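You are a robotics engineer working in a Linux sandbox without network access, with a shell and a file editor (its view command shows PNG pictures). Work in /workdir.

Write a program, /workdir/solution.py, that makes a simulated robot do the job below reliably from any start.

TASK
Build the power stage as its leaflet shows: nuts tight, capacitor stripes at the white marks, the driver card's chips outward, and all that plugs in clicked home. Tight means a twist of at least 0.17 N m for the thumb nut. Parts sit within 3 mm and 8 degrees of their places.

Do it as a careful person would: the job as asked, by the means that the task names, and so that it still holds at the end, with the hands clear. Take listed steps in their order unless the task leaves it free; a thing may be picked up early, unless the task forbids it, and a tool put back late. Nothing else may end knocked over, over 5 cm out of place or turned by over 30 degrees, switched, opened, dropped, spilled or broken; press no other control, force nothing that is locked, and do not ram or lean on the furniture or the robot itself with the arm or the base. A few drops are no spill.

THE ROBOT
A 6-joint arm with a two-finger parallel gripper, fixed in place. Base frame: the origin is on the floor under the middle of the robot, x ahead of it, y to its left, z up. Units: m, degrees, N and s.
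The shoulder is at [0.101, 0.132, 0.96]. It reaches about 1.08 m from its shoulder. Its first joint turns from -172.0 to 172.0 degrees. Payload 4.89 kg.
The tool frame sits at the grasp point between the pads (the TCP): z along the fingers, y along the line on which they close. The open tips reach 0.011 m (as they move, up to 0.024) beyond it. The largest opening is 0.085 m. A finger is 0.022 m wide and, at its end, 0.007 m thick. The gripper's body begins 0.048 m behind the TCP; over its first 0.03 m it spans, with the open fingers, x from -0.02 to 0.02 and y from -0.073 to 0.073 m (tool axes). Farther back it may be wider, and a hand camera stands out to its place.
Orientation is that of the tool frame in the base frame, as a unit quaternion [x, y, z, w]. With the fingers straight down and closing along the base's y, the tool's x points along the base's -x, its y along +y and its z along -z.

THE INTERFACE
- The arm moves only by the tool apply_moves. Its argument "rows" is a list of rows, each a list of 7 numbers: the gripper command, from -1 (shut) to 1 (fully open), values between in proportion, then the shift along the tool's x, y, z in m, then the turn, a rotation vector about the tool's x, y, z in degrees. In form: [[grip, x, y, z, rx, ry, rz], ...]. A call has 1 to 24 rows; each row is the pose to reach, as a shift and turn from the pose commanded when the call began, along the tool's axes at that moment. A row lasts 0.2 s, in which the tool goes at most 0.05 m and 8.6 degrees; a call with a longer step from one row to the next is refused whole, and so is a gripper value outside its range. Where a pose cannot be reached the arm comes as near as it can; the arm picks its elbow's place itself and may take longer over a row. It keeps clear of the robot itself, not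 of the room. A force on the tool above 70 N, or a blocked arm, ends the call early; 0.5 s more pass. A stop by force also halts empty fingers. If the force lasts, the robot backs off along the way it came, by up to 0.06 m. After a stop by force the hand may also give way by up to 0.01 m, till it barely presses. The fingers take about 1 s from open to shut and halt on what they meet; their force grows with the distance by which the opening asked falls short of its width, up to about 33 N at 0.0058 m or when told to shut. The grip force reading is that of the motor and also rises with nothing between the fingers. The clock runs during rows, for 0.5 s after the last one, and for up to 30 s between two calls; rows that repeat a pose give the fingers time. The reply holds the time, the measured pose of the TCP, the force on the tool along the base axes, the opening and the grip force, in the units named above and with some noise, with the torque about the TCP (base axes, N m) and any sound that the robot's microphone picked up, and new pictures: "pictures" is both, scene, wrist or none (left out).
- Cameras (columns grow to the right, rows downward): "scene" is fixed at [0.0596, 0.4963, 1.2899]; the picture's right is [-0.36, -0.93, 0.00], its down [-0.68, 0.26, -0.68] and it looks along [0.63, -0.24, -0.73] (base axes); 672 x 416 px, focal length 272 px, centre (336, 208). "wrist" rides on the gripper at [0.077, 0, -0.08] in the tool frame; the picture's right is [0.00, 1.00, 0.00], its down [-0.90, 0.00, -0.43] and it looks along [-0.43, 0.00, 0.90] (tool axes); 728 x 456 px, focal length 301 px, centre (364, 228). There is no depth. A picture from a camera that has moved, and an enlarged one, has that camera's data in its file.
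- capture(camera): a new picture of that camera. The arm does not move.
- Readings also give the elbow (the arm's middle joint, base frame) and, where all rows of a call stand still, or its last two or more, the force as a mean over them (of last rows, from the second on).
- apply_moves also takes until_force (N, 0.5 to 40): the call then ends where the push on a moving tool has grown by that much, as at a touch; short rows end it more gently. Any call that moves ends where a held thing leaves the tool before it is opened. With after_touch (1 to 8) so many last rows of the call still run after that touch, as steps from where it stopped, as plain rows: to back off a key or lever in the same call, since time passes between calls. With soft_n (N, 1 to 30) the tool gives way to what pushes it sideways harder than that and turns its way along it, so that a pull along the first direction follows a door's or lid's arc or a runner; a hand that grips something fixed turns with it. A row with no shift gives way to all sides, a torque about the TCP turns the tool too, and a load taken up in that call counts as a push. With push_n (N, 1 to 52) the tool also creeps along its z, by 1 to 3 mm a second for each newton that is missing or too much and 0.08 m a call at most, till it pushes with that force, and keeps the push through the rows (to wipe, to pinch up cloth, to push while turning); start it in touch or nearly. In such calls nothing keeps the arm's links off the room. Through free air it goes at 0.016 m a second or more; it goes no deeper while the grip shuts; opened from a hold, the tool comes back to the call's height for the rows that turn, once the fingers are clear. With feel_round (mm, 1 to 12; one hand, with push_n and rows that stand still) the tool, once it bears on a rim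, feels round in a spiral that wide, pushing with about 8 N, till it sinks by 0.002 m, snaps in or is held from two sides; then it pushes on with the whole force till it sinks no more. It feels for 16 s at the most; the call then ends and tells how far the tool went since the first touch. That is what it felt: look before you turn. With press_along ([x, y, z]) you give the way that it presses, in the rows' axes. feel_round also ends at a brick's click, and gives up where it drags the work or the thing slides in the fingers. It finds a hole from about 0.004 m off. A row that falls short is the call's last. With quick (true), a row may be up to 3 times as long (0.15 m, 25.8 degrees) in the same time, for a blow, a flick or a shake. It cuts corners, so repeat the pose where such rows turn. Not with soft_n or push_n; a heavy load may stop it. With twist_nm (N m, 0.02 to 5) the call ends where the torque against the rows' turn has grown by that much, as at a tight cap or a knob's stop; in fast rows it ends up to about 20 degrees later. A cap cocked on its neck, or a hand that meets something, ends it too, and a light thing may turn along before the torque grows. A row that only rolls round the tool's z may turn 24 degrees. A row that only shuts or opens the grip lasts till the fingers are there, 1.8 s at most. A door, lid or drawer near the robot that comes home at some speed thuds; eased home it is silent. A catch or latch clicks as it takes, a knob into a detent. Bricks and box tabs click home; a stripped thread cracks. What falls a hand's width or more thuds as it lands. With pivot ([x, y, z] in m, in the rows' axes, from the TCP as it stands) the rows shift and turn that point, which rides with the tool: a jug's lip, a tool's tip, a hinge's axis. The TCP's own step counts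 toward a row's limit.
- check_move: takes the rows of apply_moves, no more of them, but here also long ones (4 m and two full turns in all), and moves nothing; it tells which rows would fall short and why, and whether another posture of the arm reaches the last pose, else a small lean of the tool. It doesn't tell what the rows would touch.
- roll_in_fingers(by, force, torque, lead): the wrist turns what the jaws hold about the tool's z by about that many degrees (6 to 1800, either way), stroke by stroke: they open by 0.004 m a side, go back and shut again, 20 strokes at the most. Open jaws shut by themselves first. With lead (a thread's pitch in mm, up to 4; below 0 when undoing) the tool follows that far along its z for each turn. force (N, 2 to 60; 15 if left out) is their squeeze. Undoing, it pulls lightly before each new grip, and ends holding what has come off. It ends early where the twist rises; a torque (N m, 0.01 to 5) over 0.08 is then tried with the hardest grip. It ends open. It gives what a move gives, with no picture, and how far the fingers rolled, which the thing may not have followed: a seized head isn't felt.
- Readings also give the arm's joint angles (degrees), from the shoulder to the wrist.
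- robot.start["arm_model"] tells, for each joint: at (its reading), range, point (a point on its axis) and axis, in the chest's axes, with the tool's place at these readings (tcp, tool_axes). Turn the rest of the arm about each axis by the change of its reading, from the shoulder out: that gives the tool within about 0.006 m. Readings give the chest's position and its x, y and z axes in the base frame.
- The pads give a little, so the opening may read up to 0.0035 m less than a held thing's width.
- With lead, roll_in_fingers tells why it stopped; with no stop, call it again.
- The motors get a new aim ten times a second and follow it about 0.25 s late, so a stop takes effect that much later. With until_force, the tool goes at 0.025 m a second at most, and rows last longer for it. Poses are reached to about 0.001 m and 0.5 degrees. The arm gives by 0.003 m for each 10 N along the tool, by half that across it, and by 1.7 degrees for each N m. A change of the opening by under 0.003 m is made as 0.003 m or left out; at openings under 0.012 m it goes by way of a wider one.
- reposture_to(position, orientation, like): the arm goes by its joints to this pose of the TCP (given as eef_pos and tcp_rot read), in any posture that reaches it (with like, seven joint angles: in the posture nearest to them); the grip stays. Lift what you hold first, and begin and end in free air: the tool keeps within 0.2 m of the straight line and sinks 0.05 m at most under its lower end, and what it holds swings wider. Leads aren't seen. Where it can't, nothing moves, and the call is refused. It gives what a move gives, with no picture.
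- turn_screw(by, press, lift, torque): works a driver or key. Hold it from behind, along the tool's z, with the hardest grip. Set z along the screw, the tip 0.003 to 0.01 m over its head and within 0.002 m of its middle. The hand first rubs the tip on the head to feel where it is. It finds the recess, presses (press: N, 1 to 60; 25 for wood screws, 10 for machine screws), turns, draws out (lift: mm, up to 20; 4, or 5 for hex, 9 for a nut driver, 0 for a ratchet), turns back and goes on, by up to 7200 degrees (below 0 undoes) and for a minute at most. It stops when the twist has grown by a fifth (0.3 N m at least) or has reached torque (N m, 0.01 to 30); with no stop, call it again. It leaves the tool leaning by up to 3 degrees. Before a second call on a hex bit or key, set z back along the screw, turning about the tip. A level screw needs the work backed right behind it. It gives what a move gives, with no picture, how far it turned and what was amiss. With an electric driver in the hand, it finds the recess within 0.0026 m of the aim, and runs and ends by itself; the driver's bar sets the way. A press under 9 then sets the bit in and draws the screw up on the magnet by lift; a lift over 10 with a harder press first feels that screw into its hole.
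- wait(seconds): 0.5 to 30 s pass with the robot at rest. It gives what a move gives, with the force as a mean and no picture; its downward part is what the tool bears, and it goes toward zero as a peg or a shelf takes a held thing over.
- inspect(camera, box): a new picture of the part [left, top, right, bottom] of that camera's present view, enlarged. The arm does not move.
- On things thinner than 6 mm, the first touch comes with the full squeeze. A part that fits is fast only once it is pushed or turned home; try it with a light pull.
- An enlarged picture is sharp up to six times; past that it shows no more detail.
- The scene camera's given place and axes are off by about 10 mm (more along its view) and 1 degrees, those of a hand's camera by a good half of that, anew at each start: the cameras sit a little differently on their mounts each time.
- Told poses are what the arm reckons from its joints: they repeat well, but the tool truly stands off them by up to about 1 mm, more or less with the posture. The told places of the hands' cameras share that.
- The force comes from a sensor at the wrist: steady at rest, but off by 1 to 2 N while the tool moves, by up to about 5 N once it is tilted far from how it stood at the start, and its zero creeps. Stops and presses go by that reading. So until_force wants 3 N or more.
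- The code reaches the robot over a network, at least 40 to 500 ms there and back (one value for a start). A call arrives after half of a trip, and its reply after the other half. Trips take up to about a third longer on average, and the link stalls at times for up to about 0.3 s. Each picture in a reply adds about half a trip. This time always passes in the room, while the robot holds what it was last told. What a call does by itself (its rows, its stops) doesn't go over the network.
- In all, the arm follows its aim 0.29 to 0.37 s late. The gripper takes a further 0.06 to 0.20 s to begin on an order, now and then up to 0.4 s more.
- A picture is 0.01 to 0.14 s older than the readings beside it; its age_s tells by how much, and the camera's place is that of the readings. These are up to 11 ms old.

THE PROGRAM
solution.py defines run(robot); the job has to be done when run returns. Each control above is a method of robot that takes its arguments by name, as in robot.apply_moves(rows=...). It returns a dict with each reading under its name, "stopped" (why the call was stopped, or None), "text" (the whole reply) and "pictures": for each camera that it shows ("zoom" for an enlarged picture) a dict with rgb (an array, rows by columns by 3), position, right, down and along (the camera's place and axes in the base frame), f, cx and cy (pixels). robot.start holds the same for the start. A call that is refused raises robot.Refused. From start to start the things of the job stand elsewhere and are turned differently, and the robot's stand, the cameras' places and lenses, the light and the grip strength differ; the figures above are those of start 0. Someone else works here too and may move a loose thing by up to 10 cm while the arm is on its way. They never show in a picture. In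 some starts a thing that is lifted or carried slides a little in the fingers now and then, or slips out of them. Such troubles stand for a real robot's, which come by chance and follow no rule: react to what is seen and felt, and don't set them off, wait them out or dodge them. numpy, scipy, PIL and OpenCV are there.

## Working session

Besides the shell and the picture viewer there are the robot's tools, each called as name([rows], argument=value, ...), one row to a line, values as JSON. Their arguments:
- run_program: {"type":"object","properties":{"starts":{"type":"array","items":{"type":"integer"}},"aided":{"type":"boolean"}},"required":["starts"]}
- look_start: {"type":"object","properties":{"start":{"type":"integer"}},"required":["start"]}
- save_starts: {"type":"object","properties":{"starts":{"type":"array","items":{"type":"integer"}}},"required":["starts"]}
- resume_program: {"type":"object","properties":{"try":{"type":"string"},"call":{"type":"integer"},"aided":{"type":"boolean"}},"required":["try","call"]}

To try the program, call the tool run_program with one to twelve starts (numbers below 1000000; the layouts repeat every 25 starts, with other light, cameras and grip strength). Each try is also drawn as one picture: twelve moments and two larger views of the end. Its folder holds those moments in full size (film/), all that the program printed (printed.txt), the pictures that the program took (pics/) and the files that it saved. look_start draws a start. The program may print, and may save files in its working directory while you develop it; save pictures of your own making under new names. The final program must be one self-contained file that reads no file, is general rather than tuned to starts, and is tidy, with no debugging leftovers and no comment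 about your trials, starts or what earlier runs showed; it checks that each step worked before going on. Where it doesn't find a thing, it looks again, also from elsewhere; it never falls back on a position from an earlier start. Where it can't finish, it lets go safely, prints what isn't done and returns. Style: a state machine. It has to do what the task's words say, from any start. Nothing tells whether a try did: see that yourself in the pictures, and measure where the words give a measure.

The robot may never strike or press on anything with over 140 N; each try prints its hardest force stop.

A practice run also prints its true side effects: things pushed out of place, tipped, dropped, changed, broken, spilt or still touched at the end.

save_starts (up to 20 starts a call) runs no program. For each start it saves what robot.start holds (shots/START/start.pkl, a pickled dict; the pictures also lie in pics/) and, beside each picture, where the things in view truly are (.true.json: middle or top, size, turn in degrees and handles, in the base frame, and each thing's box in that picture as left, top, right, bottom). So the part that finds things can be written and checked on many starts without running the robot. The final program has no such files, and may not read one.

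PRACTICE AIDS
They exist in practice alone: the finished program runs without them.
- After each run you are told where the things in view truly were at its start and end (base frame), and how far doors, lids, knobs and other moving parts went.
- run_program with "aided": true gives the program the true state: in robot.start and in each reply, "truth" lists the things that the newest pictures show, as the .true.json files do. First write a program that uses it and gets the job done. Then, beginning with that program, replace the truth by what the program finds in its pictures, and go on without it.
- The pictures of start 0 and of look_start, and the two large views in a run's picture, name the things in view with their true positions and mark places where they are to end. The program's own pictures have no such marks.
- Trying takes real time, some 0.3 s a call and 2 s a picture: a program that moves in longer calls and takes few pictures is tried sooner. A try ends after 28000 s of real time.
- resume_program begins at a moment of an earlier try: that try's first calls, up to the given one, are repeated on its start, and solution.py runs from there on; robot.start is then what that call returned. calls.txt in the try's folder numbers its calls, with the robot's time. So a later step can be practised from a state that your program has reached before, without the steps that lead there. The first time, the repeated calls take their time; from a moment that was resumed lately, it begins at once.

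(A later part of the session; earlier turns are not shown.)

run_program(starts=[2012,2038,2064,2090,2116,2142,2168,2194,2220,2246,2272,2298])

```text
start 2012: the program ran to its end; ended at 2450 s after 939 calls; force stops 0; side effects: ps relay on the floor; picture: runs/061_start2012/film.png
truly, at the start (base frame, m): pink insulator plate middle [0.401, 0.726, 0.759], turned -45.0 degrees; white switching module middle [0.273, 0.612, 0.769], turned -46.0 degrees; pink insulator plate middle [0.348, 0.779, 0.759], turned -45.0 degrees; white switching module middle [0.192, 0.704, 0.769], turned 35.0 degrees; small square fan middle [0.261, 0.868, 0.752], turned -112.0 degrees; thumb nut middle [0.284, 0.528, 0.76], turned 134.0 degrees; thumb nut middle [0.421, 0.485, 0.76], turned -106.0 degrees; thumb nut middle [0.452, 0.429, 0.76], turned 107.0 degrees; thumb nut middle [0.432, 0.388, 0.76], turned 115.0 degrees; red bus bar middle [0.556, 0.337, 0.766], turned -45.0 degrees; blue bus bar middle [0.525, 0.305, 0.766], turned -45.0 degrees; striped capacitor middle [0.621, 0.241, 0.768], turned -112.0 degrees; striped capacitor middle [0.664, 0.164, 0.768], turned 131.0 degrees; striped capacitor middle [0.807, 0.109, 0.762], turned 174.0 degrees; main transformer middle [0.73, 0.337, 0.772], turned -149.0 degrees; orange start relay middle [0.597, 0.154, 0.754], turned -126.0 degrees
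truly, at the end (base frame, m): pink insulator plate middle [0.49, 0.581, 0.797], turned -45.0 degrees; white switching module middle [0.533, 0.538, 0.817], turned -45.0 degrees; pink insulator plate middle [0.533, 0.539, 0.797], turned -45.0 degrees; white switching module middle [0.49, 0.581, 0.817], turned 135.0 degrees; small square fan middle [0.261, 0.868, 0.752], turned -112.0 degrees; thumb nut middle [0.518, 0.609, 0.823], turned -23.0 degrees; thumb nut middle [0.461, 0.552, 0.823], turned 136.0 degrees; thumb nut middle [0.504, 0.51, 0.823], turned -36.0 degrees; thumb nut middle [0.56, 0.567, 0.823], turned -120.0 degrees; red bus bar middle [0.541, 0.547, 0.835], turned -45.0 degrees; blue bus bar middle [0.524, 0.53, 0.835], turned -45.0 degrees; striped capacitor middle [0.581, 0.422, 0.793], turned -47.0 degrees; striped capacitor middle [0.615, 0.456, 0.793], turned -46.0 degrees; striped capacitor middle [0.649, 0.489, 0.793], turned -46.0 degrees; main transformer middle [0.73, 0.338, 0.772], turned -149.0 degrees; green driver card middle [0.825, 0.33, 0.776], turned -45.0 degrees
ALIGN: the part slipped in the fingers
ALIGN: the part slipped in the fingers
SET_DOWN: the part slipped in the fingers
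Not done: relay, transformer, card, fan.

start 2038: the program ran to its end; ended at 2045 s after 598 calls; force stops 0; side effects: none; picture: runs/061_start2038/film.png
truly, at the start (base frame, m): pink insulator plate middle [0.436, 0.832, 0.759], turned -45.0 degrees; white switching module middle [0.332, 0.697, 0.769], turned -68.0 degrees; pink insulator plate middle [0.383, 0.885, 0.759], turned -45.0 degrees; white switching module middle [0.202, 0.807, 0.769], turned 162.0 degrees; small square fan middle [0.247, 0.925, 0.752], turned 173.0 degrees; thumb nut middle [0.329, 0.598, 0.756], turned -158.0 degrees; thumb nut middle [0.405, 0.64, 0.76], turned -118.0 degrees; thumb nut middle [0.443, 0.556, 0.77], turned -45.0 degrees; thumb nut middle [0.506, 0.543, 0.76], turned 129.0 degrees; red bus bar middle [0.592, 0.443, 0.766], turned -45.0 degrees; blue bus bar middle [0.56, 0.412, 0.766], turned -45.0 degrees; striped capacitor middle [0.684, 0.345, 0.768], turned 95.0 degrees; striped capacitor middle [0.769, 0.331, 0.768], turned -135.0 degrees; striped capacitor middle [0.864, 0.374, 0.768], turned 149.0 degrees; main transformer middle [0.783, 0.431, 0.772], turned -158.0 degrees; orange start relay middle [0.855, 0.233, 0.756], turned 176.0 degrees
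truly, at the end (base frame, m): pink insulator plate middle [0.568, 0.645, 0.797], turned -45.0 degrees; white switching module middle [0.525, 0.687, 0.817], turned 135.0 degrees; pink insulator plate middle [0.525, 0.687, 0.797], turned 135.0 degrees; white switching module middle [0.568, 0.645, 0.817], turned 135.0 degrees; small square fan middle [0.483, 0.73, 0.786], turned -45.0 degrees; thumb nut middle [0.553, 0.716, 0.823], turned -164.0 degrees; thumb nut middle [0.539, 0.617, 0.823], turned 126.0 degrees; thumb nut middle [0.596, 0.673, 0.823], turned 0.0 degrees; thumb nut middle [0.497, 0.659, 0.823], turned 136.0 degrees; red bus bar middle [0.576, 0.653, 0.835], turned -45.0 degrees; blue bus bar middle [0.559, 0.636, 0.835], turned -45.0 degrees; striped capacitor middle [0.65, 0.562, 0.793], turned -46.0 degrees; striped capacitor middle [0.616, 0.528, 0.793], turned -46.0 degrees; striped capacitor middle [0.684, 0.596, 0.793], turned -46.0 degrees; main transformer middle [0.733, 0.544, 0.796], turned 135.0 degrees; orange start relay middle [0.693, 0.505, 0.783], turned 136.0 degrees
The fan is not where it was.
The power stage is built.

start 2064: the program ran to its end; ended at 1824 s after 538 calls; force stops 0; side effects: none; picture: runs/061_start2064/film.png
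truly, at the start (base frame, m): pink insulator plate middle [0.401, 0.655, 0.759], turned -45.0 degrees; white switching module middle [0.298, 0.546, 0.769], turned -41.0 degrees; pink insulator plate middle [0.348, 0.709, 0.759], turned -45.0 degrees; white switching module middle [0.209, 0.619, 0.769], turned -137.0 degrees; small square fan middle [0.326, 0.781, 0.78], turned 27.0 degrees; thumb nut middle [0.27, 0.459, 0.76], turned -92.0 degrees; thumb nut middle [0.354, 0.399, 0.76], turned -131.0 degrees; thumb nut middle [0.432, 0.403, 0.76], turned 18.0 degrees; thumb nut middle [0.444, 0.329, 0.76], turned 5.0 degrees; red bus bar middle [0.556, 0.267, 0.766], turned -45.0 degrees; blue bus bar middle [0.525, 0.235, 0.766], turned -45.0 degrees; striped capacitor middle [0.638, 0.157, 0.775], turned -95.0 degrees; striped capacitor middle [0.705, 0.11, 0.768], turned 160.0 degrees; striped capacitor middle [0.74, 0.04, 0.768], turned 89.0 degrees; main transformer middle [0.755, 0.26, 0.772], turned 162.0 degrees; orange start relay middle [0.771, 0.089, 0.761], turned 160.0 degrees
truly, at the end (base frame, m): pink insulator plate middle [0.532, 0.468, 0.797], turned -45.0 degrees; white switching module middle [0.532, 0.468, 0.817], turned -45.0 degrees; pink insulator plate middle [0.489, 0.51, 0.797], turned 135.0 degrees; white switching module middle [0.489, 0.51, 0.817], turned -45.0 degrees; small square fan middle [0.447, 0.552, 0.786], turned -45.0 degrees; thumb nut middle [0.56, 0.496, 0.823], turned -46.0 degrees; thumb nut middle [0.461, 0.482, 0.823], turned 109.0 degrees; thumb nut middle [0.518, 0.539, 0.823], turned 99.0 degrees; thumb nut middle [0.503, 0.44, 0.823], turned 6.0 degrees; red bus bar middle [0.54, 0.476, 0.835], turned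 -45.0 degrees; blue bus bar middle [0.523, 0.459, 0.835], turned 135.0 degrees; striped capacitor middle [0.648, 0.419, 0.793], turned -45.0 degrees; striped capacitor middle [0.614, 0.385, 0.793], turned -46.0 degrees; striped capacitor middle [0.581, 0.351, 0.793], turned -46.0 degrees; main transformer middle [0.697, 0.368, 0.796], turned 135.0 degrees; orange start relay middle [0.658, 0.328, 0.783], turned -45.0 degrees
The power stage is built.

start 2090: the program ran to its end; ended at 1574 s after 479 calls; force stops 0; side effects: none; picture: runs/061_start2090/film.png
truly, at the start (base frame, m): pink insulator plate middle [0.507, 0.691, 0.759], turned -45.0 degrees; white switching module middle [0.382, 0.52, 0.769], turned 20.0 degrees; pink insulator plate middle [0.454, 0.744, 0.759], turned -45.0 degrees; white switching module middle [0.355, 0.631, 0.769], turned -51.0 degrees; small square fan middle [0.348, 0.716, 0.78], turned -37.0 degrees; thumb nut middle [0.444, 0.559, 0.76], turned 174.0 degrees; thumb nut middle [0.479, 0.451, 0.77], turned -45.0 degrees; thumb nut middle [0.514, 0.415, 0.77], turned -45.0 degrees; thumb nut middle [0.553, 0.395, 0.76], turned 61.0 degrees; red bus bar middle [0.662, 0.302, 0.766], turned -45.0 degrees; blue bus bar middle [0.631, 0.27, 0.766], turned -45.0 degrees; striped capacitor middle [0.682, 0.135, 0.758], turned -125.0 degrees; striped capacitor middle [0.835, 0.208, 0.768], turned 138.0 degrees; striped capacitor middle [0.919, 0.236, 0.768], turned -40.0 degrees; main transformer middle [0.773, 0.057, 0.766], turned -47.0 degrees; orange start relay middle [1.01, 0.272, 0.761], turned -35.0 degrees
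truly, at the end (base frame, m): pink insulator plate middle [0.631, 0.499, 0.797], turned -43.0 degrees; white switching module middle [0.631, 0.498, 0.817], turned 137.0 degrees; pink insulator plate middle [0.587, 0.539, 0.797], turned -43.0 degrees; white switching module middle [0.587, 0.539, 0.817], turned 137.0 degrees; small square fan middle [0.348, 0.716, 0.78], turned -37.0 degrees; thumb nut middle [0.466, 0.608, 0.77], turned 165.0 degrees; thumb nut middle [0.614, 0.569, 0.823], turned 100.0 degrees; thumb nut middle [0.658, 0.528, 0.823], turned -65.0 degrees; thumb nut middle [0.603, 0.469, 0.823], turned -38.0 degrees; red bus bar middle [0.662, 0.302, 0.766], turned -45.0 degrees; blue bus bar middle [0.631, 0.27, 0.766], turned -45.0 degrees; striped capacitor middle [0.682, 0.135, 0.758], turned -125.0 degrees; striped capacitor middle [0.835, 0.208, 0.768], turned 138.0 degrees; striped capacitor middle [0.919, 0.237, 0.768], turned -40.0 degrees; main transformer middle [0.773, 0.057, 0.766], turned -47.0 degrees; orange start relay middle [1.01, 0.272, 0.761], turned -35.0 degrees
TIGHTEN: the nut does not stand on its stud
INSERT: the nut does not go in
INSERT: the nut does not go in
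INSERT: the nut does not go in
INSERT: the nut does not go in
INSERT: the nut does not go in
INSERT: the nut does not go in
INSERT: the nut does not go in
ALIGN: the nut does not show in the fingers as it should
INSERT: the nut does not go in
INSERT: the nut does not go in
Not done: nut, red bar, blue bar, capacitor, capacitor, capacitor, relay, transformer, card, fan.

start 2116: the program ran to its end; ended at 1421 s after 414 calls; force stops 0; side effects: ps nut3 on the floor; picture: runs/061_start2116/film.png
truly, at the start (base frame, m): pink insulator plate middle [0.542, 0.655, 0.759], turned -45.0 degrees; white switching module middle [0.462, 0.549, 0.769], turned -31.0 degrees; pink insulator plate middle [0.489, 0.709, 0.759], turned -45.0 degrees; white switching module middle [0.368, 0.55, 0.769], turned -58.0 degrees; small square fan middle [0.31, 0.597, 0.78], turned 158.0 degrees; thumb nut middle [0.435, 0.462, 0.76], turned -28.0 degrees; thumb nut middle [0.548, 0.442, 0.76], turned 33.0 degrees; thumb nut middle [0.549, 0.38, 0.77], turned -45.0 degrees; thumb nut middle [0.54, 0.325, 0.757], turned -93.0 degrees; red bus bar middle [0.645, 0.297, 0.76], turned -48.0 degrees; blue bus bar middle [0.666, 0.235, 0.766], turned -45.0 degrees; striped capacitor middle [0.786, 0.189, 0.768], turned 72.0 degrees; striped capacitor middle [0.934, 0.153, 0.768], turned -162.0 degrees; striped capacitor middle [0.865, 0.008, 0.767], turned 42.0 degrees; main transformer middle [0.861, 0.217, 0.778], turned -33.0 degrees; orange start relay middle [0.874, 0.069, 0.761], turned -112.0 degrees
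truly, at the end (base frame, m): white switching module middle [0.674, 0.468, 0.817], turned 135.0 degrees; white switching module middle [0.631, 0.511, 0.817], turned -45.0 degrees; small square fan middle [0.31, 0.597, 0.78], turned 158.0 degrees; thumb nut middle [0.645, 0.44, 0.823], turned -83.0 degrees; thumb nut middle [0.702, 0.496, 0.823], turned -163.0 degrees; red bus bar middle [0.645, 0.297, 0.76], turned -48.0 degrees; blue bus bar middle [0.666, 0.235, 0.766], turned -45.0 degrees; striped capacitor middle [0.786, 0.189, 0.768], turned 72.0 degrees; striped capacitor middle [0.934, 0.153, 0.768], turned -162.0 degrees; striped capacitor middle [0.865, 0.008, 0.767], turned 42.0 degrees; main transformer middle [0.861, 0.217, 0.778], turned -33.0 degrees; orange start relay middle [0.874, 0.069, 0.761], turned -112.0 degrees; green driver card middle [0.967, 0.26, 0.776], turned -45.0 degrees; long kitting board middle [0.68, 0.412, 0.751], turned -45.0 degrees; power chassis middle [0.705, 0.436, 0.793], turned -45.0 degrees
The nut does not show where it should.
The nut is not where it was.
The nut is not where it was.
The nut is not where it was.
The nut is not where it was.
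The nut is not where it was.
The nut is not where it was.
Not done: nut, red bar, blue bar, capacitor, capacitor, capacitor, relay, transformer, card, fan.

start 2142: the program ran to its end; ended at 1962 s after 617 calls; force stops 0; side effects: none; picture: runs/061_start2142/film.png
truly, at the start (base frame, m): pink insulator plate middle [0.577, 0.691, 0.759], turned -45.0 degrees; white switching module middle [0.491, 0.56, 0.769], turned -49.0 degrees; pink insulator plate middle [0.524, 0.744, 0.759], turned -45.0 degrees; white switching module middle [0.425, 0.631, 0.769], turned -51.0 degrees; small square fan middle [0.418, 0.716, 0.78], turned -37.0 degrees; thumb nut middle [0.438, 0.504, 0.76], turned -87.0 degrees; thumb nut middle [0.495, 0.431, 0.756], turned -158.0 degrees; thumb nut middle [0.56, 0.416, 0.76], turned 98.0 degrees; thumb nut middle [0.653, 0.373, 0.76], turned -31.0 degrees; red bus bar middle [0.733, 0.302, 0.766], turned -45.0 degrees; blue bus bar middle [0.677, 0.269, 0.757], turned -21.0 degrees; striped capacitor middle [0.783, 0.181, 0.768], turned 120.0 degrees; striped capacitor middle [0.889, 0.141, 0.768], turned -77.0 degrees; striped capacitor middle [1.085, 0.058, 0.758], turned -1.0 degrees; main transformer middle [0.898, 0.27, 0.772], turned -60.0 degrees; orange start relay middle [1.064, 0.163, 0.756], turned 58.0 degrees
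truly, at the end (base frame, m): pink insulator plate middle [0.707, 0.504, 0.797], turned -45.0 degrees; white switching module middle [0.708, 0.503, 0.817], turned -45.0 degrees; pink insulator plate middle [0.666, 0.547, 0.797], turned -45.0 degrees; white switching module middle [0.665, 0.546, 0.817], turned 135.0 degrees; small square fan middle [0.624, 0.589, 0.786], turned 135.0 degrees; thumb nut middle [0.68, 0.475, 0.823], turned -104.0 degrees; thumb nut middle [0.736, 0.532, 0.823], turned 175.0 degrees; thumb nut middle [0.694, 0.574, 0.823], turned -127.0 degrees; thumb nut middle [0.637, 0.518, 0.823], turned -148.0 degrees; red bus bar middle [0.717, 0.512, 0.835], turned 135.0 degrees; blue bus bar middle [0.7, 0.495, 0.835], turned -45.0 degrees; striped capacitor middle [0.791, 0.421, 0.793], turned -46.0 degrees; striped capacitor middle [0.825, 0.455, 0.793], turned -47.0 degrees; striped capacitor middle [0.757, 0.387, 0.793], turned -46.0 degrees; main transformer middle [0.874, 0.403, 0.796], turned 135.0 degrees; orange start relay middle [0.834, 0.364, 0.783], turned 135.0 degrees
The power stage is built.

start 2168: the program ran to its end; ended at 2180 s after 624 calls; force stops 0; side effects: none; picture: runs/061_start2168/film.png
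truly, at the start (base frame, m): pink insulator plate middle [0.436, 0.62, 0.759], turned -45.0 degrees; white switching module middle [0.334, 0.511, 0.769], turned -41.0 degrees; pink insulator plate middle [0.383, 0.673, 0.759], turned -45.0 degrees; white switching module middle [0.284, 0.56, 0.769], turned -51.0 degrees; small square fan middle [0.264, 0.666, 0.78], turned -112.0 degrees; thumb nut middle [0.328, 0.41, 0.76], turned 166.0 degrees; thumb nut middle [0.376, 0.333, 0.754], turned 177.0 degrees; thumb nut middle [0.474, 0.325, 0.76], turned -169.0 degrees; thumb nut middle [0.52, 0.3, 0.76], turned 77.0 degrees; red bus bar middle [0.581, 0.22, 0.761], turned -45.0 degrees; blue bus bar middle [0.56, 0.199, 0.766], turned -45.0 degrees; striped capacitor middle [0.663, 0.117, 0.768], turned -53.0 degrees; striped capacitor middle [0.721, 0.051, 0.768], turned 174.0 degrees; striped capacitor middle [0.811, 0.106, 0.768], turned -3.0 degrees; main transformer middle [0.726, 0.174, 0.772], turned -75.0 degrees; orange start relay middle [0.873, 0.258, 0.761], turned -133.0 degrees
truly, at the end (base frame, m): pink insulator plate middle [0.568, 0.432, 0.797], turned -45.0 degrees; white switching module middle [0.568, 0.432, 0.817], turned -45.0 degrees; pink insulator plate middle [0.526, 0.475, 0.797], turned -45.0 degrees; white switching module middle [0.525, 0.475, 0.817], turned 135.0 degrees; small square fan middle [0.482, 0.518, 0.786], turned -45.0 degrees; thumb nut middle [0.553, 0.503, 0.823], turned 70.0 degrees; thumb nut middle [0.497, 0.447, 0.823], turned 85.0 degrees; thumb nut middle [0.596, 0.461, 0.823], turned 42.0 degrees; thumb nut middle [0.539, 0.404, 0.823], turned 20.0 degrees; red bus bar middle [0.576, 0.441, 0.835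], turned -45.0 degrees; blue bus bar middle [0.559, 0.424, 0.835], turned 135.0 degrees; striped capacitor middle [0.684, 0.384, 0.793], turned -47.0 degrees; striped capacitor middle [0.65, 0.35, 0.793], turned -46.0 degrees; striped capacitor middle [0.616, 0.316, 0.793], turned -46.0 degrees; main transformer middle [0.733, 0.332, 0.796], turned -45.0 degrees; orange start relay middle [0.693, 0.293, 0.783], turned -45.0 degrees
The power stage is built.

start 2194: the program ran to its end; ended at 2006 s after 642 calls; force stops 0; side effects: none; picture: runs/061_start2194/film.png
truly, at the start (base frame, m): pink insulator plate middle [0.542, 0.655, 0.759], turned -45.0 degrees; white switching module middle [0.46, 0.556, 0.769], turned -70.0 degrees; pink insulator plate middle [0.489, 0.709, 0.759], turned -45.0 degrees; white switching module middle [0.351, 0.667, 0.769], turned 84.0 degrees; small square fan middle [0.455, 0.783, 0.78], turned -134.0 degrees; thumb nut middle [0.443, 0.452, 0.76], turned -61.0 degrees; thumb nut middle [0.537, 0.442, 0.76], turned 140.0 degrees; thumb nut middle [0.519, 0.347, 0.758], turned -158.0 degrees; thumb nut middle [0.585, 0.344, 0.77], turned -45.0 degrees; red bus bar middle [0.698, 0.267, 0.766], turned -45.0 degrees; blue bus bar middle [0.666, 0.235, 0.766], turned -45.0 degrees; striped capacitor middle [0.738, 0.155, 0.768], turned 52.0 degrees; striped capacitor middle [0.729, 0.1, 0.763], turned -5.0 degrees; striped capacitor middle [0.92, 0.157, 0.768], turned 133.0 degrees; main transformer middle [0.845, 0.214, 0.772], turned 76.0 degrees; orange start relay middle [0.944, 0.095, 0.761], turned -177.0 degrees
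truly, at the end (base frame, m): pink insulator plate middle [0.674, 0.468, 0.797], turned -45.0 degrees; white switching module middle [0.631, 0.511, 0.817], turned 135.0 degrees; pink insulator plate middle [0.631, 0.51, 0.797], turned -45.0 degrees; white switching module middle [0.673, 0.468, 0.817], turned -45.0 degrees; small square fan middle [0.589, 0.552, 0.786], turned -45.0 degrees; thumb nut middle [0.645, 0.44, 0.823], turned -114.0 degrees; thumb nut middle [0.603, 0.482, 0.823], turned -42.0 degrees; thumb nut middle [0.659, 0.539, 0.823], turned 176.0 degrees; thumb nut middle [0.702, 0.496, 0.823], turned -61.0 degrees; red bus bar middle [0.682, 0.477, 0.835], turned 135.0 degrees; blue bus bar middle [0.665, 0.46, 0.835], turned 135.0 degrees; striped capacitor middle [0.722, 0.351, 0.793], turned -46.0 degrees; striped capacitor middle [0.756, 0.385, 0.793], turned -45.0 degrees; striped capacitor middle [0.79, 0.419, 0.793], turned -46.0 degrees; main transformer middle [0.839, 0.368, 0.796], turned -45.0 degrees; orange start relay middle [0.799, 0.328, 0.783], turned -45.0 degrees
The capacitor does not show where it should.
ALIGN: the part slipped in the fingers
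SET_DOWN: the part slipped in the fingers
The power stage is built.

start 2220: the program ran to its end; ended at 2341 s after 840 calls; force stops 0; side effects: none; picture: runs/061_start2220/film.png
truly, at the start (base frame, m): pink insulator plate middle [0.797, -0.26, 0.759], turned -135.0 degrees; white switching module middle [0.64, -0.122, 0.769], turned -109.0 degrees; pink insulator plate middle [0.85, -0.206, 0.759], turned -135.0 degrees; white switching module middle [0.737, -0.107, 0.769], turned -141.0 degrees; small square fan middle [0.859, -0.03, 0.752], turned 135.0 degrees; thumb nut middle [0.592, -0.196, 0.77], turned -135.0 degrees; thumb nut middle [0.556, -0.231, 0.77], turned -135.0 degrees; thumb nut middle [0.53, -0.295, 0.76], turned -176.0 degrees; thumb nut middle [0.43, -0.299, 0.76], turned 159.0 degrees; red bus bar middle [0.408, -0.415, 0.766], turned -135.0 degrees; blue bus bar middle [0.376, -0.383, 0.766], turned -135.0 degrees; striped capacitor middle [0.331, -0.48, 0.768], turned 63.0 degrees; striped capacitor middle [0.229, -0.522, 0.768], turned 97.0 degrees; striped capacitor middle [0.186, -0.607, 0.768], turned -111.0 degrees; main transformer middle [0.19, -0.687, 0.762], turned 44.0 degrees; orange start relay middle [0.471, -0.767, 0.751], turned -55.0 degrees
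truly, at the end (base frame, m): pink insulator plate middle [0.609, -0.391, 0.797], turned -135.0 degrees; white switching module middle [0.61, -0.391, 0.817], turned -135.0 degrees; pink insulator plate middle [0.652, -0.348, 0.797], turned -135.0 degrees; white switching module middle [0.652, -0.348, 0.817], turned -135.0 degrees; small square fan middle [0.694, -0.306, 0.786], turned -135.0 degrees; thumb nut middle [0.68, -0.376, 0.823], turned 46.0 degrees; thumb nut middle [0.638, -0.419, 0.823], turned -148.0 degrees; thumb nut middle [0.624, -0.32, 0.823], turned -6.0 degrees; thumb nut middle [0.581, -0.362, 0.823], turned -114.0 degrees; red bus bar middle [0.618, -0.399, 0.835], turned -135.0 degrees; blue bus bar middle [0.601, -0.382, 0.835], turned -135.0 degrees; striped capacitor middle [0.561, -0.507, 0.793], turned -135.0 degrees; striped capacitor middle [0.527, -0.473, 0.793], turned -136.0 degrees; striped capacitor middle [0.493, -0.439, 0.793], turned -136.0 degrees; main transformer middle [0.509, -0.556, 0.796], turned -135.0 degrees; orange start relay middle [0.47, -0.516, 0.783], turned -135.0 degrees
ALIGN: the part slipped in the fingers
SEARCH: the arm was stopped: it fell short
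The capacitor is not where it was.
SET_DOWN: the part slipped in the fingers
The power stage is built.

start 2246: the program ran to its end; ended at 1858 s after 584 calls; force stops 0; side effects: none; picture: runs/061_start2246/film.png
truly, at the start (base frame, m): pink insulator plate middle [0.471, 0.726, 0.759], turned -45.0 degrees; white switching module middle [0.36, 0.589, 0.769], turned -176.0 degrees; pink insulator plate middle [0.418, 0.779, 0.759], turned -45.0 degrees; white switching module middle [0.251, 0.675, 0.769], turned 17.0 degrees; small square fan middle [0.371, 0.88, 0.776], turned -119.0 degrees; thumb nut middle [0.397, 0.518, 0.76], turned -94.0 degrees; thumb nut middle [0.477, 0.495, 0.76], turned -152.0 degrees; thumb nut middle [0.466, 0.391, 0.755], turned 159.0 degrees; thumb nut middle [0.543, 0.413, 0.76], turned 74.0 degrees; red bus bar middle [0.627, 0.338, 0.766], turned -45.0 degrees; blue bus bar middle [0.595, 0.306, 0.766], turned -45.0 degrees; striped capacitor middle [0.691, 0.235, 0.768], turned 68.0 degrees; striped capacitor middle [0.724, 0.168, 0.768], turned -65.0 degrees; striped capacitor middle [0.853, 0.207, 0.768], turned -66.0 degrees; main transformer middle [0.859, 0.083, 0.762], turned -169.0 degrees; orange start relay middle [0.885, 0.262, 0.761], turned 139.0 degrees
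truly, at the end (base frame, m): pink insulator plate middle [0.602, 0.54, 0.797], turned -45.0 degrees; white switching module middle [0.56, 0.582, 0.817], turned -45.0 degrees; pink insulator plate middle [0.56, 0.582, 0.797], turned -46.0 degrees; white switching module middle [0.602, 0.539, 0.817], turned 135.0 degrees; small square fan middle [0.517, 0.624, 0.786], turned -45.0 degrees; thumb nut middle [0.588, 0.61, 0.823], turned 81.0 degrees; thumb nut middle [0.574, 0.511, 0.823], turned 137.0 degrees; thumb nut middle [0.531, 0.553, 0.823], turned -147.0 degrees; thumb nut middle [0.63, 0.567, 0.823], turned 158.0 degrees; red bus bar middle [0.61, 0.548, 0.835], turned -45.0 degrees; blue bus bar middle [0.593, 0.531, 0.835], turned 135.0 degrees; striped capacitor middle [0.651, 0.422, 0.793], turned -44.0 degrees; striped capacitor middle [0.685, 0.456, 0.793], turned -46.0 degrees; striped capacitor middle [0.719, 0.49, 0.793], turned -46.0 degrees; main transformer middle [0.767, 0.439, 0.796], turned 135.0 degrees; orange start relay middle [0.728, 0.399, 0.783], turned -45.0 degrees
The power stage is built.

start 2272: the program ran to its end; ended at 1888 s after 536 calls; force stops 0; side effects: none; picture: runs/061_start2272/film.png
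truly, at the start (base frame, m): pink insulator plate middle [0.797, 0.43, 0.759], turned -90.0 degrees; white switching module middle [0.647, 0.425, 0.769], turned -86.0 degrees; pink insulator plate middle [0.797, 0.505, 0.759], turned -90.0 degrees; white switching module middle [0.647, 0.495, 0.769], turned -96.0 degrees; small square fan middle [0.702, 0.56, 0.78], turned -82.0 degrees; thumb nut middle [0.589, 0.356, 0.76], turned -142.0 degrees; thumb nut middle [0.64, 0.293, 0.76], turned -84.0 degrees; thumb nut middle [0.651, 0.247, 0.76], turned 39.0 degrees; thumb nut middle [0.574, 0.198, 0.76], turned -5.0 degrees; red bus bar middle [0.632, 0.045, 0.766], turned -90.0 degrees; blue bus bar middle [0.587, 0.045, 0.766], turned -90.0 degrees; striped capacitor middle [0.592, -0.092, 0.768], turned 68.0 degrees; striped capacitor middle [0.699, -0.183, 0.768], turned 114.0 degrees; striped capacitor middle [0.747, -0.258, 0.767], turned 145.0 degrees; main transformer middle [0.712, -0.105, 0.778], turned -78.0 degrees; orange start relay middle [0.882, -0.138, 0.761], turned -121.0 degrees
truly, at the end (base frame, m): pink insulator plate middle [0.757, 0.264, 0.797], turned -90.0 degrees; white switching module middle [0.757, 0.205, 0.817], turned 90.0 degrees; pink insulator plate middle [0.757, 0.204, 0.797], turned -89.0 degrees; white switching module middle [0.758, 0.265, 0.817], turned 90.0 degrees; small square fan middle [0.758, 0.325, 0.786], turned 90.0 degrees; thumb nut middle [0.797, 0.265, 0.823], turned -111.0 degrees; thumb nut middle [0.717, 0.265, 0.823], turned 26.0 degrees; thumb nut middle [0.717, 0.205, 0.823], turned 60.0 degrees; thumb nut middle [0.797, 0.205, 0.823], turned 151.0 degrees; red bus bar middle [0.769, 0.205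, 0.835], turned -90.0 degrees; blue bus bar middle [0.745, 0.205, 0.835], turned -90.0 degrees; striped capacitor middle [0.709, 0.088, 0.793], turned -91.0 degrees; striped capacitor middle [0.757, 0.088, 0.793], turned -90.0 degrees; striped capacitor middle [0.805, 0.088, 0.793], turned -91.0 degrees; main transformer middle [0.803, 0.017, 0.796], turned 90.0 degrees; orange start relay middle [0.747, 0.017, 0.783], turned -90.0 degrees
The transformer does not show where it should.
The transformer is not where it was.
The power stage is built.

start 2298: the program ran to its end; ended at 2250 s after 737 calls; force stops 0; side effects: none; picture: runs/061_start2298/film.png
truly, at the start (base frame, m): pink insulator plate middle [0.542, 0.726, 0.759], turned -45.0 degrees; white switching module middle [0.45, 0.69, 0.769], turned 30.0 degrees; pink insulator plate middle [0.489, 0.779, 0.759], turned -45.0 degrees; white switching module middle [0.347, 0.647, 0.769], turned 177.0 degrees; small square fan middle [0.383, 0.751, 0.78], turned -37.0 degrees; thumb nut middle [0.525, 0.532, 0.76], turned -87.0 degrees; thumb nut middle [0.514, 0.486, 0.77], turned -45.0 degrees; thumb nut middle [0.549, 0.45, 0.77], turned -45.0 degrees; thumb nut middle [0.603, 0.438, 0.76], turned -150.0 degrees; red bus bar middle [0.688, 0.344, 0.763], turned -58.0 degrees; blue bus bar middle [0.666, 0.305, 0.766], turned -45.0 degrees; striped capacitor middle [0.835, 0.289, 0.768], turned -88.0 degrees; striped capacitor middle [0.955, 0.293, 0.768], turned 34.0 degrees; striped capacitor middle [0.904, 0.141, 0.768], turned 34.0 degrees; main transformer middle [0.771, 0.129, 0.768], turned 144.0 degrees; orange start relay middle [0.992, 0.248, 0.761], turned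 47.0 degrees
truly, at the end (base frame, m): pink insulator plate middle [0.673, 0.539, 0.797], turned -45.0 degrees; white switching module middle [0.631, 0.582, 0.817], turned 135.0 degrees; pink insulator plate middle [0.631, 0.582, 0.797], turned -46.0 degrees; white switching module middle [0.674, 0.539, 0.817], turned -45.0 degrees; small square fan middle [0.588, 0.624, 0.786], turned -45.0 degrees; thumb nut middle [0.602, 0.553, 0.823], turned 98.0 degrees; thumb nut middle [0.701, 0.567, 0.823], turned -67.0 degrees; thumb nut middle [0.659, 0.61, 0.823], turned -60.0 degrees; thumb nut middle [0.645, 0.511, 0.823], turned -89.0 degrees; red bus bar middle [0.682, 0.548, 0.835], turned -45.0 degrees; blue bus bar middle [0.665, 0.531, 0.835], turned 134.0 degrees; striped capacitor middle [0.79, 0.49, 0.793], turned -46.0 degrees; striped capacitor middle [0.722, 0.422, 0.793], turned -46.0 degrees; striped capacitor middle [0.756, 0.456, 0.793], turned -46.0 degrees; main transformer middle [0.838, 0.439, 0.796], turned -45.0 degrees; orange start relay middle [0.799, 0.399, 0.783], turned -45.0 degrees
LIFT: the part slipped in the fingers
LIFT: the part slipped in the fingers
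SET_DOWN: the part slipped in the fingers
ALIGN: the part slipped in the fingers
SET_DOWN: the part slipped in the fingers
LIFT: the part slipped in the fingers
ALIGN: the part slipped in the fingers
The power stage is built.
```

```bash
cd /workdir && cat src/g_arm.py src/h_eyes.py src/f_hand.py
```

```text
# ---------------------------------------------------------------- the arm

class Trouble(Exception):
    """A step did not work."""


def line(A, B, step=45.0):
    """Poses on the straight way from A to B, without A."""
    far, turn = gap(A, B)
    count = int(np.ceil(max(far / step, turn / 7.5, 1e-6)))
    return [blend(A, B, (k + 1) / count) for k in range(count)]


def backed(T, by):
    """The tool pose so far back along its fingers."""
    return shifted(T, -by * T[:3, 2])


class Arm:
    """The robot, driven in the station frame."""

    def __init__(self, robot):
        self.robot, self.reply, self.kinematics = robot, robot.start, Kinematics(robot.start)
        self.station, self.mount = np.eye(4), np.eye(4)
        self.camera = inv(self.tool) @ View(robot.start["pictures"]["wrist"]).told
        self.asked, self.load, self.clicked = OPEN, None, False

    @property
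    def tool(self):
        told = pose(np.array(self.reply["eef_pos"]) * 1000, Rotation.from_quat(self.reply["tcp_rot"]).as_matrix())
        return inv(self.station) @ told

    @property
    def opening(self):
        return float(np.clip(round(self.reply["grip_width"] * 1000), 0, OPEN))

    @property
    def force(self):
        return self.station[:3, :3].T @ self.reply["contact_force"]

    def outward(self, place):
        """The level direction from the robot to the place."""
        return unit((place - apply(inv(self.station), self.kinematics.origin)) * (1, 1, 0))

    def reaches(self, T, room=None, margin=10, spare=1.0):
        """Whether the arm can hold the tool pose away from its limits, with its links so far clear of the room."""
        solved = self.kinematics.solve(self.station @ T)
        if solved is None:
            return False
        (q, links), limits, margins = solved, self.kinematics.limits, np.array([3, 3, 14, 3, 3, 5]) * spare
        if (q < limits[:, 0] + margins).any() or (q > limits[:, 1] - margins).any() or abs(q[4] - 90) > 72 - 6 * spare:
            return False
        return room is None or room.link_clearance(apply(inv(self.station), links)) >= margin

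    def note(self, reply):
        """Takes in a reply. Load is the width of what the fingers should be holding."""
        self.reply = reply
        self.clicked |= any(sound in str(reply.get("heard")) for sound in ("snap", "click"))
        if self.load and self.opening < max(self.load - 5, self.load / 2):
            self.load = None
            raise Trouble("the part slipped in the fingers")

    def run(self, poses, **options):
        """Goes through the poses; returns why the robot stopped early, or None."""
        start, grip = self.tool, float(np.clip(2 * self.asked / OPEN - 1, -1, 1))
        for first in range(0, len(poses), 24):
            steps = [inv(start) @ T for T in poses[first:first + 24]]
            rows = [[grip, *(step[:3, 3] / 1000).tolist(), *rotvec(step[:3, :3]).tolist()] for step in steps]
            self.note(self.robot.apply_moves(rows=rows, **options))
            if self.reply["stopped"]:
                return self.reply["stopped"]
            start = start @ steps[-1]
            if not options and gap(self.tool, start)[0] > 25:
                return "it fell short"
        return None

    def follow(self, poses):
        stopped = self.run(poses)
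        if stopped:
            raise Trouble(f"the arm was stopped: {stopped}")

    def move(self, T, step=20.0):
        self.follow(line(self.tool, T, step))

    def settle(self, T, tries=3):
        """Comes down onto the pose, again if need be, so that the joints lag as they will in a descent from there."""
        for _ in range(tries):
            above = shifted(T, 6 * Z)
            self.follow(line(self.tool, above, 12) + [above, shifted(T, 3 * Z), T, T])
            far, turn = gap(self.tool, T)
            if far < 0.3 and turn < 0.3:
                break

    def feel(self, T, force, step=4.0):
        """Moves toward the pose until the push has grown by the force; tells whether something was met."""
        return bool(self.run(line(self.tool, T, step), until_force=force))

    def push(self, force):
        """Presses straight down with the force, and eases off again."""
        T = shifted(self.tool, -(0.55 * force + 6) * Z)
        if not self.feel(T, force, 1.5):
            self.move(shifted(self.tool, (self.tool[2, 3] - T[2, 3]) * Z))

    def work_in(self, force):
        """Pushes straight down, feeling round for the way in."""
        self.run([self.tool] * 2, push_n=force, feel_round=3, press_along=(-self.tool[2, :3]).tolist())

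    def grip(self, opening):
        self.asked, self.load = opening, None
        self.run([self.tool] * 3)

    def leg(self, A, B, curved, room):
        """Poses from A to B, turning by the joints and on a straight line unless curved; None if the arm cannot follow."""
        ends = [self.kinematics.solve(self.station @ T) for T in (A, B)]
        if None in ends:
            return None
        first, last = ends[0][0], ends[1][0]
        count = int(max(gap(A, B)[0] / 45, gap(A, B)[1] / 8)) + 1
        while True:
            shares = np.arange(1, count + 1) / count
            poses = [inv(self.station) @ self.kinematics.forward(first + (last - first) * s) for s in shares]
            if not curved:
                poses = [pose(A[:3, 3] + (B[:3, 3] - A[:3, 3]) * s, T[:3, :3]) for s, T in zip(shares, poses)]
            far, turn = np.max([gap(*pair) for pair in zip([A] + poses, poses)], axis=0)
            if far < 47 and turn < 8.2:
                return poses if all(self.reaches(T, room, 20, 0.3) for T in poses) else None
            count = int(count * max(far / 46, turn / 8.1)) + 1

    def raised(self, T, height):
        """The pose lifted to the height, and drawn in toward the robot as far as its reach demands."""
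        lifted = shifted(T, Z * max(height - T[2, 3], 0))
        for inward in range(0, 121, 15):
            drawn = shifted(lifted, -inward * self.outward(T[:3, 3]))
            if self.reaches(drawn, spare=0.6):
                return drawn
        return lifted

    def route(self, goal, room, held=None):
        """The lowest clear way to the goal: up, across and down. Held is a body in the tool frame."""
        def clear(T):
            return room.hand_clearance(T, self.opening, 20) >= 20 and \
                (held is None or room.body_clearance(Body(held.shape, T @ held.T), 27) >= 27)

        start = self.tool
        for height in (0, 70, 100, 130, 160, 200, 250, 320):
            A, B = self.raised(start, height), self.raised(goal, height)
            for curved in (False, True) if clear(B) else ():
                across = self.leg(A, B, curved, room)
                if across and (clear(A) or height > 150) and all(map(clear, across[::-1])):
                    up = line(start, A, 35) + [A] if gap(start, A)[0] > 0.1 else []
                    return up + across + [B] + (line(B, goal, 30) if gap(B, goal)[0] > 0.1 else [])
        raise Trouble("no clear way for the arm")

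    def travel(self, goal, room, held=None):
        self.follow(self.route(goal, room, held))

    def aim(self, target, toward, slant, distance, row):
        """The tool pose from which the target shows in that row of the picture, seen looking in a level direction."""
        along = toward * np.sin(np.radians(slant)) - Z * np.cos(np.radians(slant))
        view = pose(target - distance * along, frame(toward + Z * np.tan(np.radians(slant)), along))
        return view @ pose(R=rot(X, -np.degrees(np.arctan((228 - row) / 301)))) @ inv(self.camera @ self.mount)

    def picture(self, zoom, row, column=364):
        half = np.array([364, 228]) / zoom
        corners = np.round([column - half[0], row - half[1], column + half[0], row + half[1]]).astype(int)
        view = View(self.robot.inspect(camera="wrist", box=corners.tolist())["pictures"]["zoom"])
        view.T = inv(self.station) @ view.told @ self.mount
        view.hand = [Body(fingers_shape(self.opening), self.tool)]
        return view


# ---------------------------------------------------------------- finding the chassis and the leaflet

PCB_MIDDLE = np.array([94.0, 0, PCB_TOP])


def green_patches(view, level, purity):
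    """Rectangles (middle, heading of the long side) of green that could be the circuit board, the likeliest first."""
    red, green, blue = cv2.split(cv2.blur(view.rgb.astype(np.float32), (2, 2)))
    mask = ((green > red + purity * (0.3 * red + 5)) & (green > blue + purity * (0.12 * blue + 3))).astype(np.uint8)
    size = max(3, int(view.f / 50))
    _, labels, stats, _ = cv2.connectedComponentsWithStats(cv2.morphologyEx(mask, cv2.MORPH_CLOSE, np.ones((size, size))))
    found = []
    for label in np.flatnonzero(stats[1:, cv2.CC_STAT_AREA] > 60) + 1:
        points = view.on_level(np.argwhere(labels == label)[:, ::-1], level)
        middle, sides, turn = cv2.minAreaRect(points[:, :2].astype(np.float32))
        misfit = np.abs(np.log((np.sort(sides) + 1) / (156, 184))).sum()
        if misfit < 1.2 and 400 < np.hypot(*middle) < 1200:
            found.append((misfit, np.array([*middle, level]), turn + 90 * (sides[0] < sides[1])))
    return [patch[1:] for patch in sorted(found, key=lambda patch: patch[0])]


def likely_boards(view):
    return [patch for purity in (1, 0.4) for patch in green_patches(view, BOARD_HEIGHT + PCB_TOP, purity)[:2]]


def station_at(middle, turn):
    return pose(middle, rot(Z, turn)) @ pose(-PCB_MIDDLE)


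def chassis_in(view, guess=None):
    """The chassis' pose in the base frame as one view shows it, or None. The view is left standing in the station frame."""
    view.T, view.hand = view.told, []
    guesses = [] if guess is None else [guess]
    for middle, turn in likely_boards(view):
        guesses += [station_at(middle, turn + quarter) for quarter in (0, 180, 90, 270)]
    best = (0.55, None)
    for shift in ((0, 0, 0), (12, 0, 0), (-12, 0, 0), (0, 12, 0), (0, -12, 0)):
        for T in guesses:
            body = Body(CHASSIS.shape, T @ pose(shift))
            if fit_edges(body, [view], reaches=(12, 10, 8, 6, 6, 4, 3, 2, 2)) > 0.5:
                fit_edges(body, [view])
                met = fit_edges(Body(body.shape, body.T), [view], reaches=(1.4 * view.grain(body.centre),))
                best = max(best, (met, body.T), key=lambda pair: pair[0])
            if best[0] > 0.68:
                break
        if best[1] is not None:
            view.T = inv(best[1]) @ view.told
            return best[1]
    return None


def leaflet_in(views):
    """The pose of the middle of the leaflet's foot, by its outline against the blue table, or None."""
    def outline(wider):
        foot = [(x, -wider, 0) for x in np.linspace(-LEAFLET_HALF, LEAFLET_HALF, 24)]
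        return np.array(foot + [(side * (LEAFLET_HALF + wider), y, LEAFLET_SLOPE * y) for side in (-1, 1) for y in (3, 8, 13, 18)])

    places = np.array([(x, y, TABLE_TOP) for x in range(-120, 121, 5) for y in range(144, 261, 3)])
    blues = [np.clip((view.rgb[..., 2] / (view.rgb[..., 0] + 5.0) - 1.05) * 4, 0, 1) for view in views]
    best = (0.5, None)
    for turn in range(-18, 19):
        points = places[:, None, None] + np.array([outline(5), outline(-3)]) @ rot(Z, turn).T
        steps, counts = np.zeros(points[:, 0, :, 0].shape), 1e-9
        for view, blue in zip(views, blues):
            pixels = view.project(points)[0]
            shown, (columns, rows) = view.shows(pixels).all(1), np.moveaxis(np.clip(pixels, 0, view.size - 1).astype(int), -1, 0)
            steps, counts = steps - shown * np.diff(blue[rows, columns], axis=1)[:, 0], counts + shown
        scores = (steps / counts).mean(1)
        best = max(best, (scores.max(), pose(places[scores.argmax()], rot(Z, turn))), key=lambda pair: pair[0])
    return best[1]


# ---------------------------------------------------------------- the hand and its room

OPEN, LINK_RADIUS = 85.2, 45.0


def tip_reach(opening):
    """How far the fingertips reach beyond the TCP."""
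    return float(np.sqrt(57 ** 2 - (opening / 2 - 6.5) ** 2) - 33)


@lru_cache(512)
def hand_boxes(opening):
    """Low and high corners of boxes round the hand's +y half: pad, finger, five links, palm, body, camera, plug, wrist."""
    tip, y = tip_reach(opening), opening / 2
    crank = np.radians(32.5) - np.arcsin((y - 6.5) / 57)
    joints = np.linspace((y + 25.6, tip - 51), (30.6 + 31.7 * np.cos(crank), -83.5 + 31.7 * np.sin(crank)), 5)
    links = [[(-13, y, back), (13, max(wide, y + 25.6) + 8.5, front)] for wide, back, front in
             ((joints[1, 0], joints[1, 1], tip - 44), (joints[2, 0], joints[2, 1], joints[1, 1]), (joints[4, 0], -96, joints[2, 1]))]
    links.append([(-13, y, tip - 44), (13, y + 30, tip - 40)])
    return np.array([[(-11, y, tip - 39), (11, y + 7, tip)], [(-8, y, tip - 39), (8, y + 13, tip - 5)],
                     [(-20, y, -48), (20, y + 14, tip - 38)], *links, [(-20, -1, -78), (20, 42, -48)],
                     [(-38, -1, -150), (38, 46, -78)], [(20, -1, -128), (102, 30, -76)], [(-57, -1, -124), (-30, 18, -84)],
                     [(-45, -1, -285), (45, 44, -150)]])


@lru_cache(512)
def hand_corners(opening):
    shares = np.array([(i, j, k) for i in (0, 1) for j in (0, 1) for k in (0, 0.5, 1)])
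    half = np.vstack([low + shares * (high - low) for low, high in hand_boxes(opening)])
    return np.vstack([half, half * (1, -1, 1)])


@lru_cache(128)
def fingers_shape(opening):
    return Shape([box((low[0] - 1, high[0] + 1), (side * low[1], side * (high[1] + 2)), (low[2], high[2]), "black")
                  for low, high in hand_boxes(opening)[:8] for side in (-1, 1)])


def hand_distance(points, opening):
    """The least distance of points in the tool frame from each box of the hand."""
    points = np.column_stack([points[:, 0], np.abs(points[:, 1]), points[:, 2]])
    boxes = hand_boxes(opening)[:, :, None]
    outside = np.maximum(np.maximum(boxes[:, 0] - points, points - boxes[:, 1]), 0)
    return np.sqrt(np.einsum("bpk,bpk->bp", outside, outside).min(1, initial=1e6))


class Room:
    """The things that the arm, the hand and what it carries must keep clear of."""

    def __init__(self, bodies, skyline):
        self.skyline = skyline
        points = np.vstack([apply(body.T, body.shape.cloud) for body in bodies])
        self.points = points[points[:, 2] > ground_level(points) + 0.5]
        rim = [(x, y, 0) for x in range(-430, 431, 4) for y in (-200, 130)] + [(x, y, 0) for x in (-430, 430) for y in range(-200, 131, 4)]
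        edges = CHASSIS.shape.edges[0][:, :3]
        self.points = np.vstack([self.points, rim, edges[edges[:, 2] > 1]])

    @cached_property
    def tree(self):
        return cKDTree(self.points, balanced_tree=False)

    def link_clearance(self, axes, most=30):
        """The clearance of the arm's links, which are given by points along their axes."""
        under = np.vstack([axes, axes + LINK_RADIUS * Y]) - LINK_RADIUS * Z
        above, low = (under[:, 2] - self.skyline(under)).min(), axes[axes[:, 2] < 220]
        beside = self.tree.query(low, distance_upper_bound=LINK_RADIUS + most)[0].min() - LINK_RADIUS if len(low) else most
        return min(above, beside, most)

    def near(self, corners, margin):
        return self.points[((self.points > corners.min(0) - margin) & (self.points < corners.max(0) + margin)).all(1)]

    def hand_clearance(self, T, opening, most=10):
        corners = apply(T, hand_corners(opening))
        above = (corners[:, 2] - self.skyline(corners)).min()
        if above <= 0:
            return above
        low = corners[corners[:, 2] < 180]
        points = self.near(low, most + 30) if len(low) else self.points[:0]
        return min(above, most, hand_distance(apply(inv(T), points), opening).min())

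    def body_clearance(self, body, most=10, standing=False):
        corners = apply(body.T, body.shape.corners)
        points = self.near(corners, most)
        above = most if standing else (corners[:, 2] - self.skyline(corners)).min()
        return min(above, body.distance(points).min(initial=most))
```

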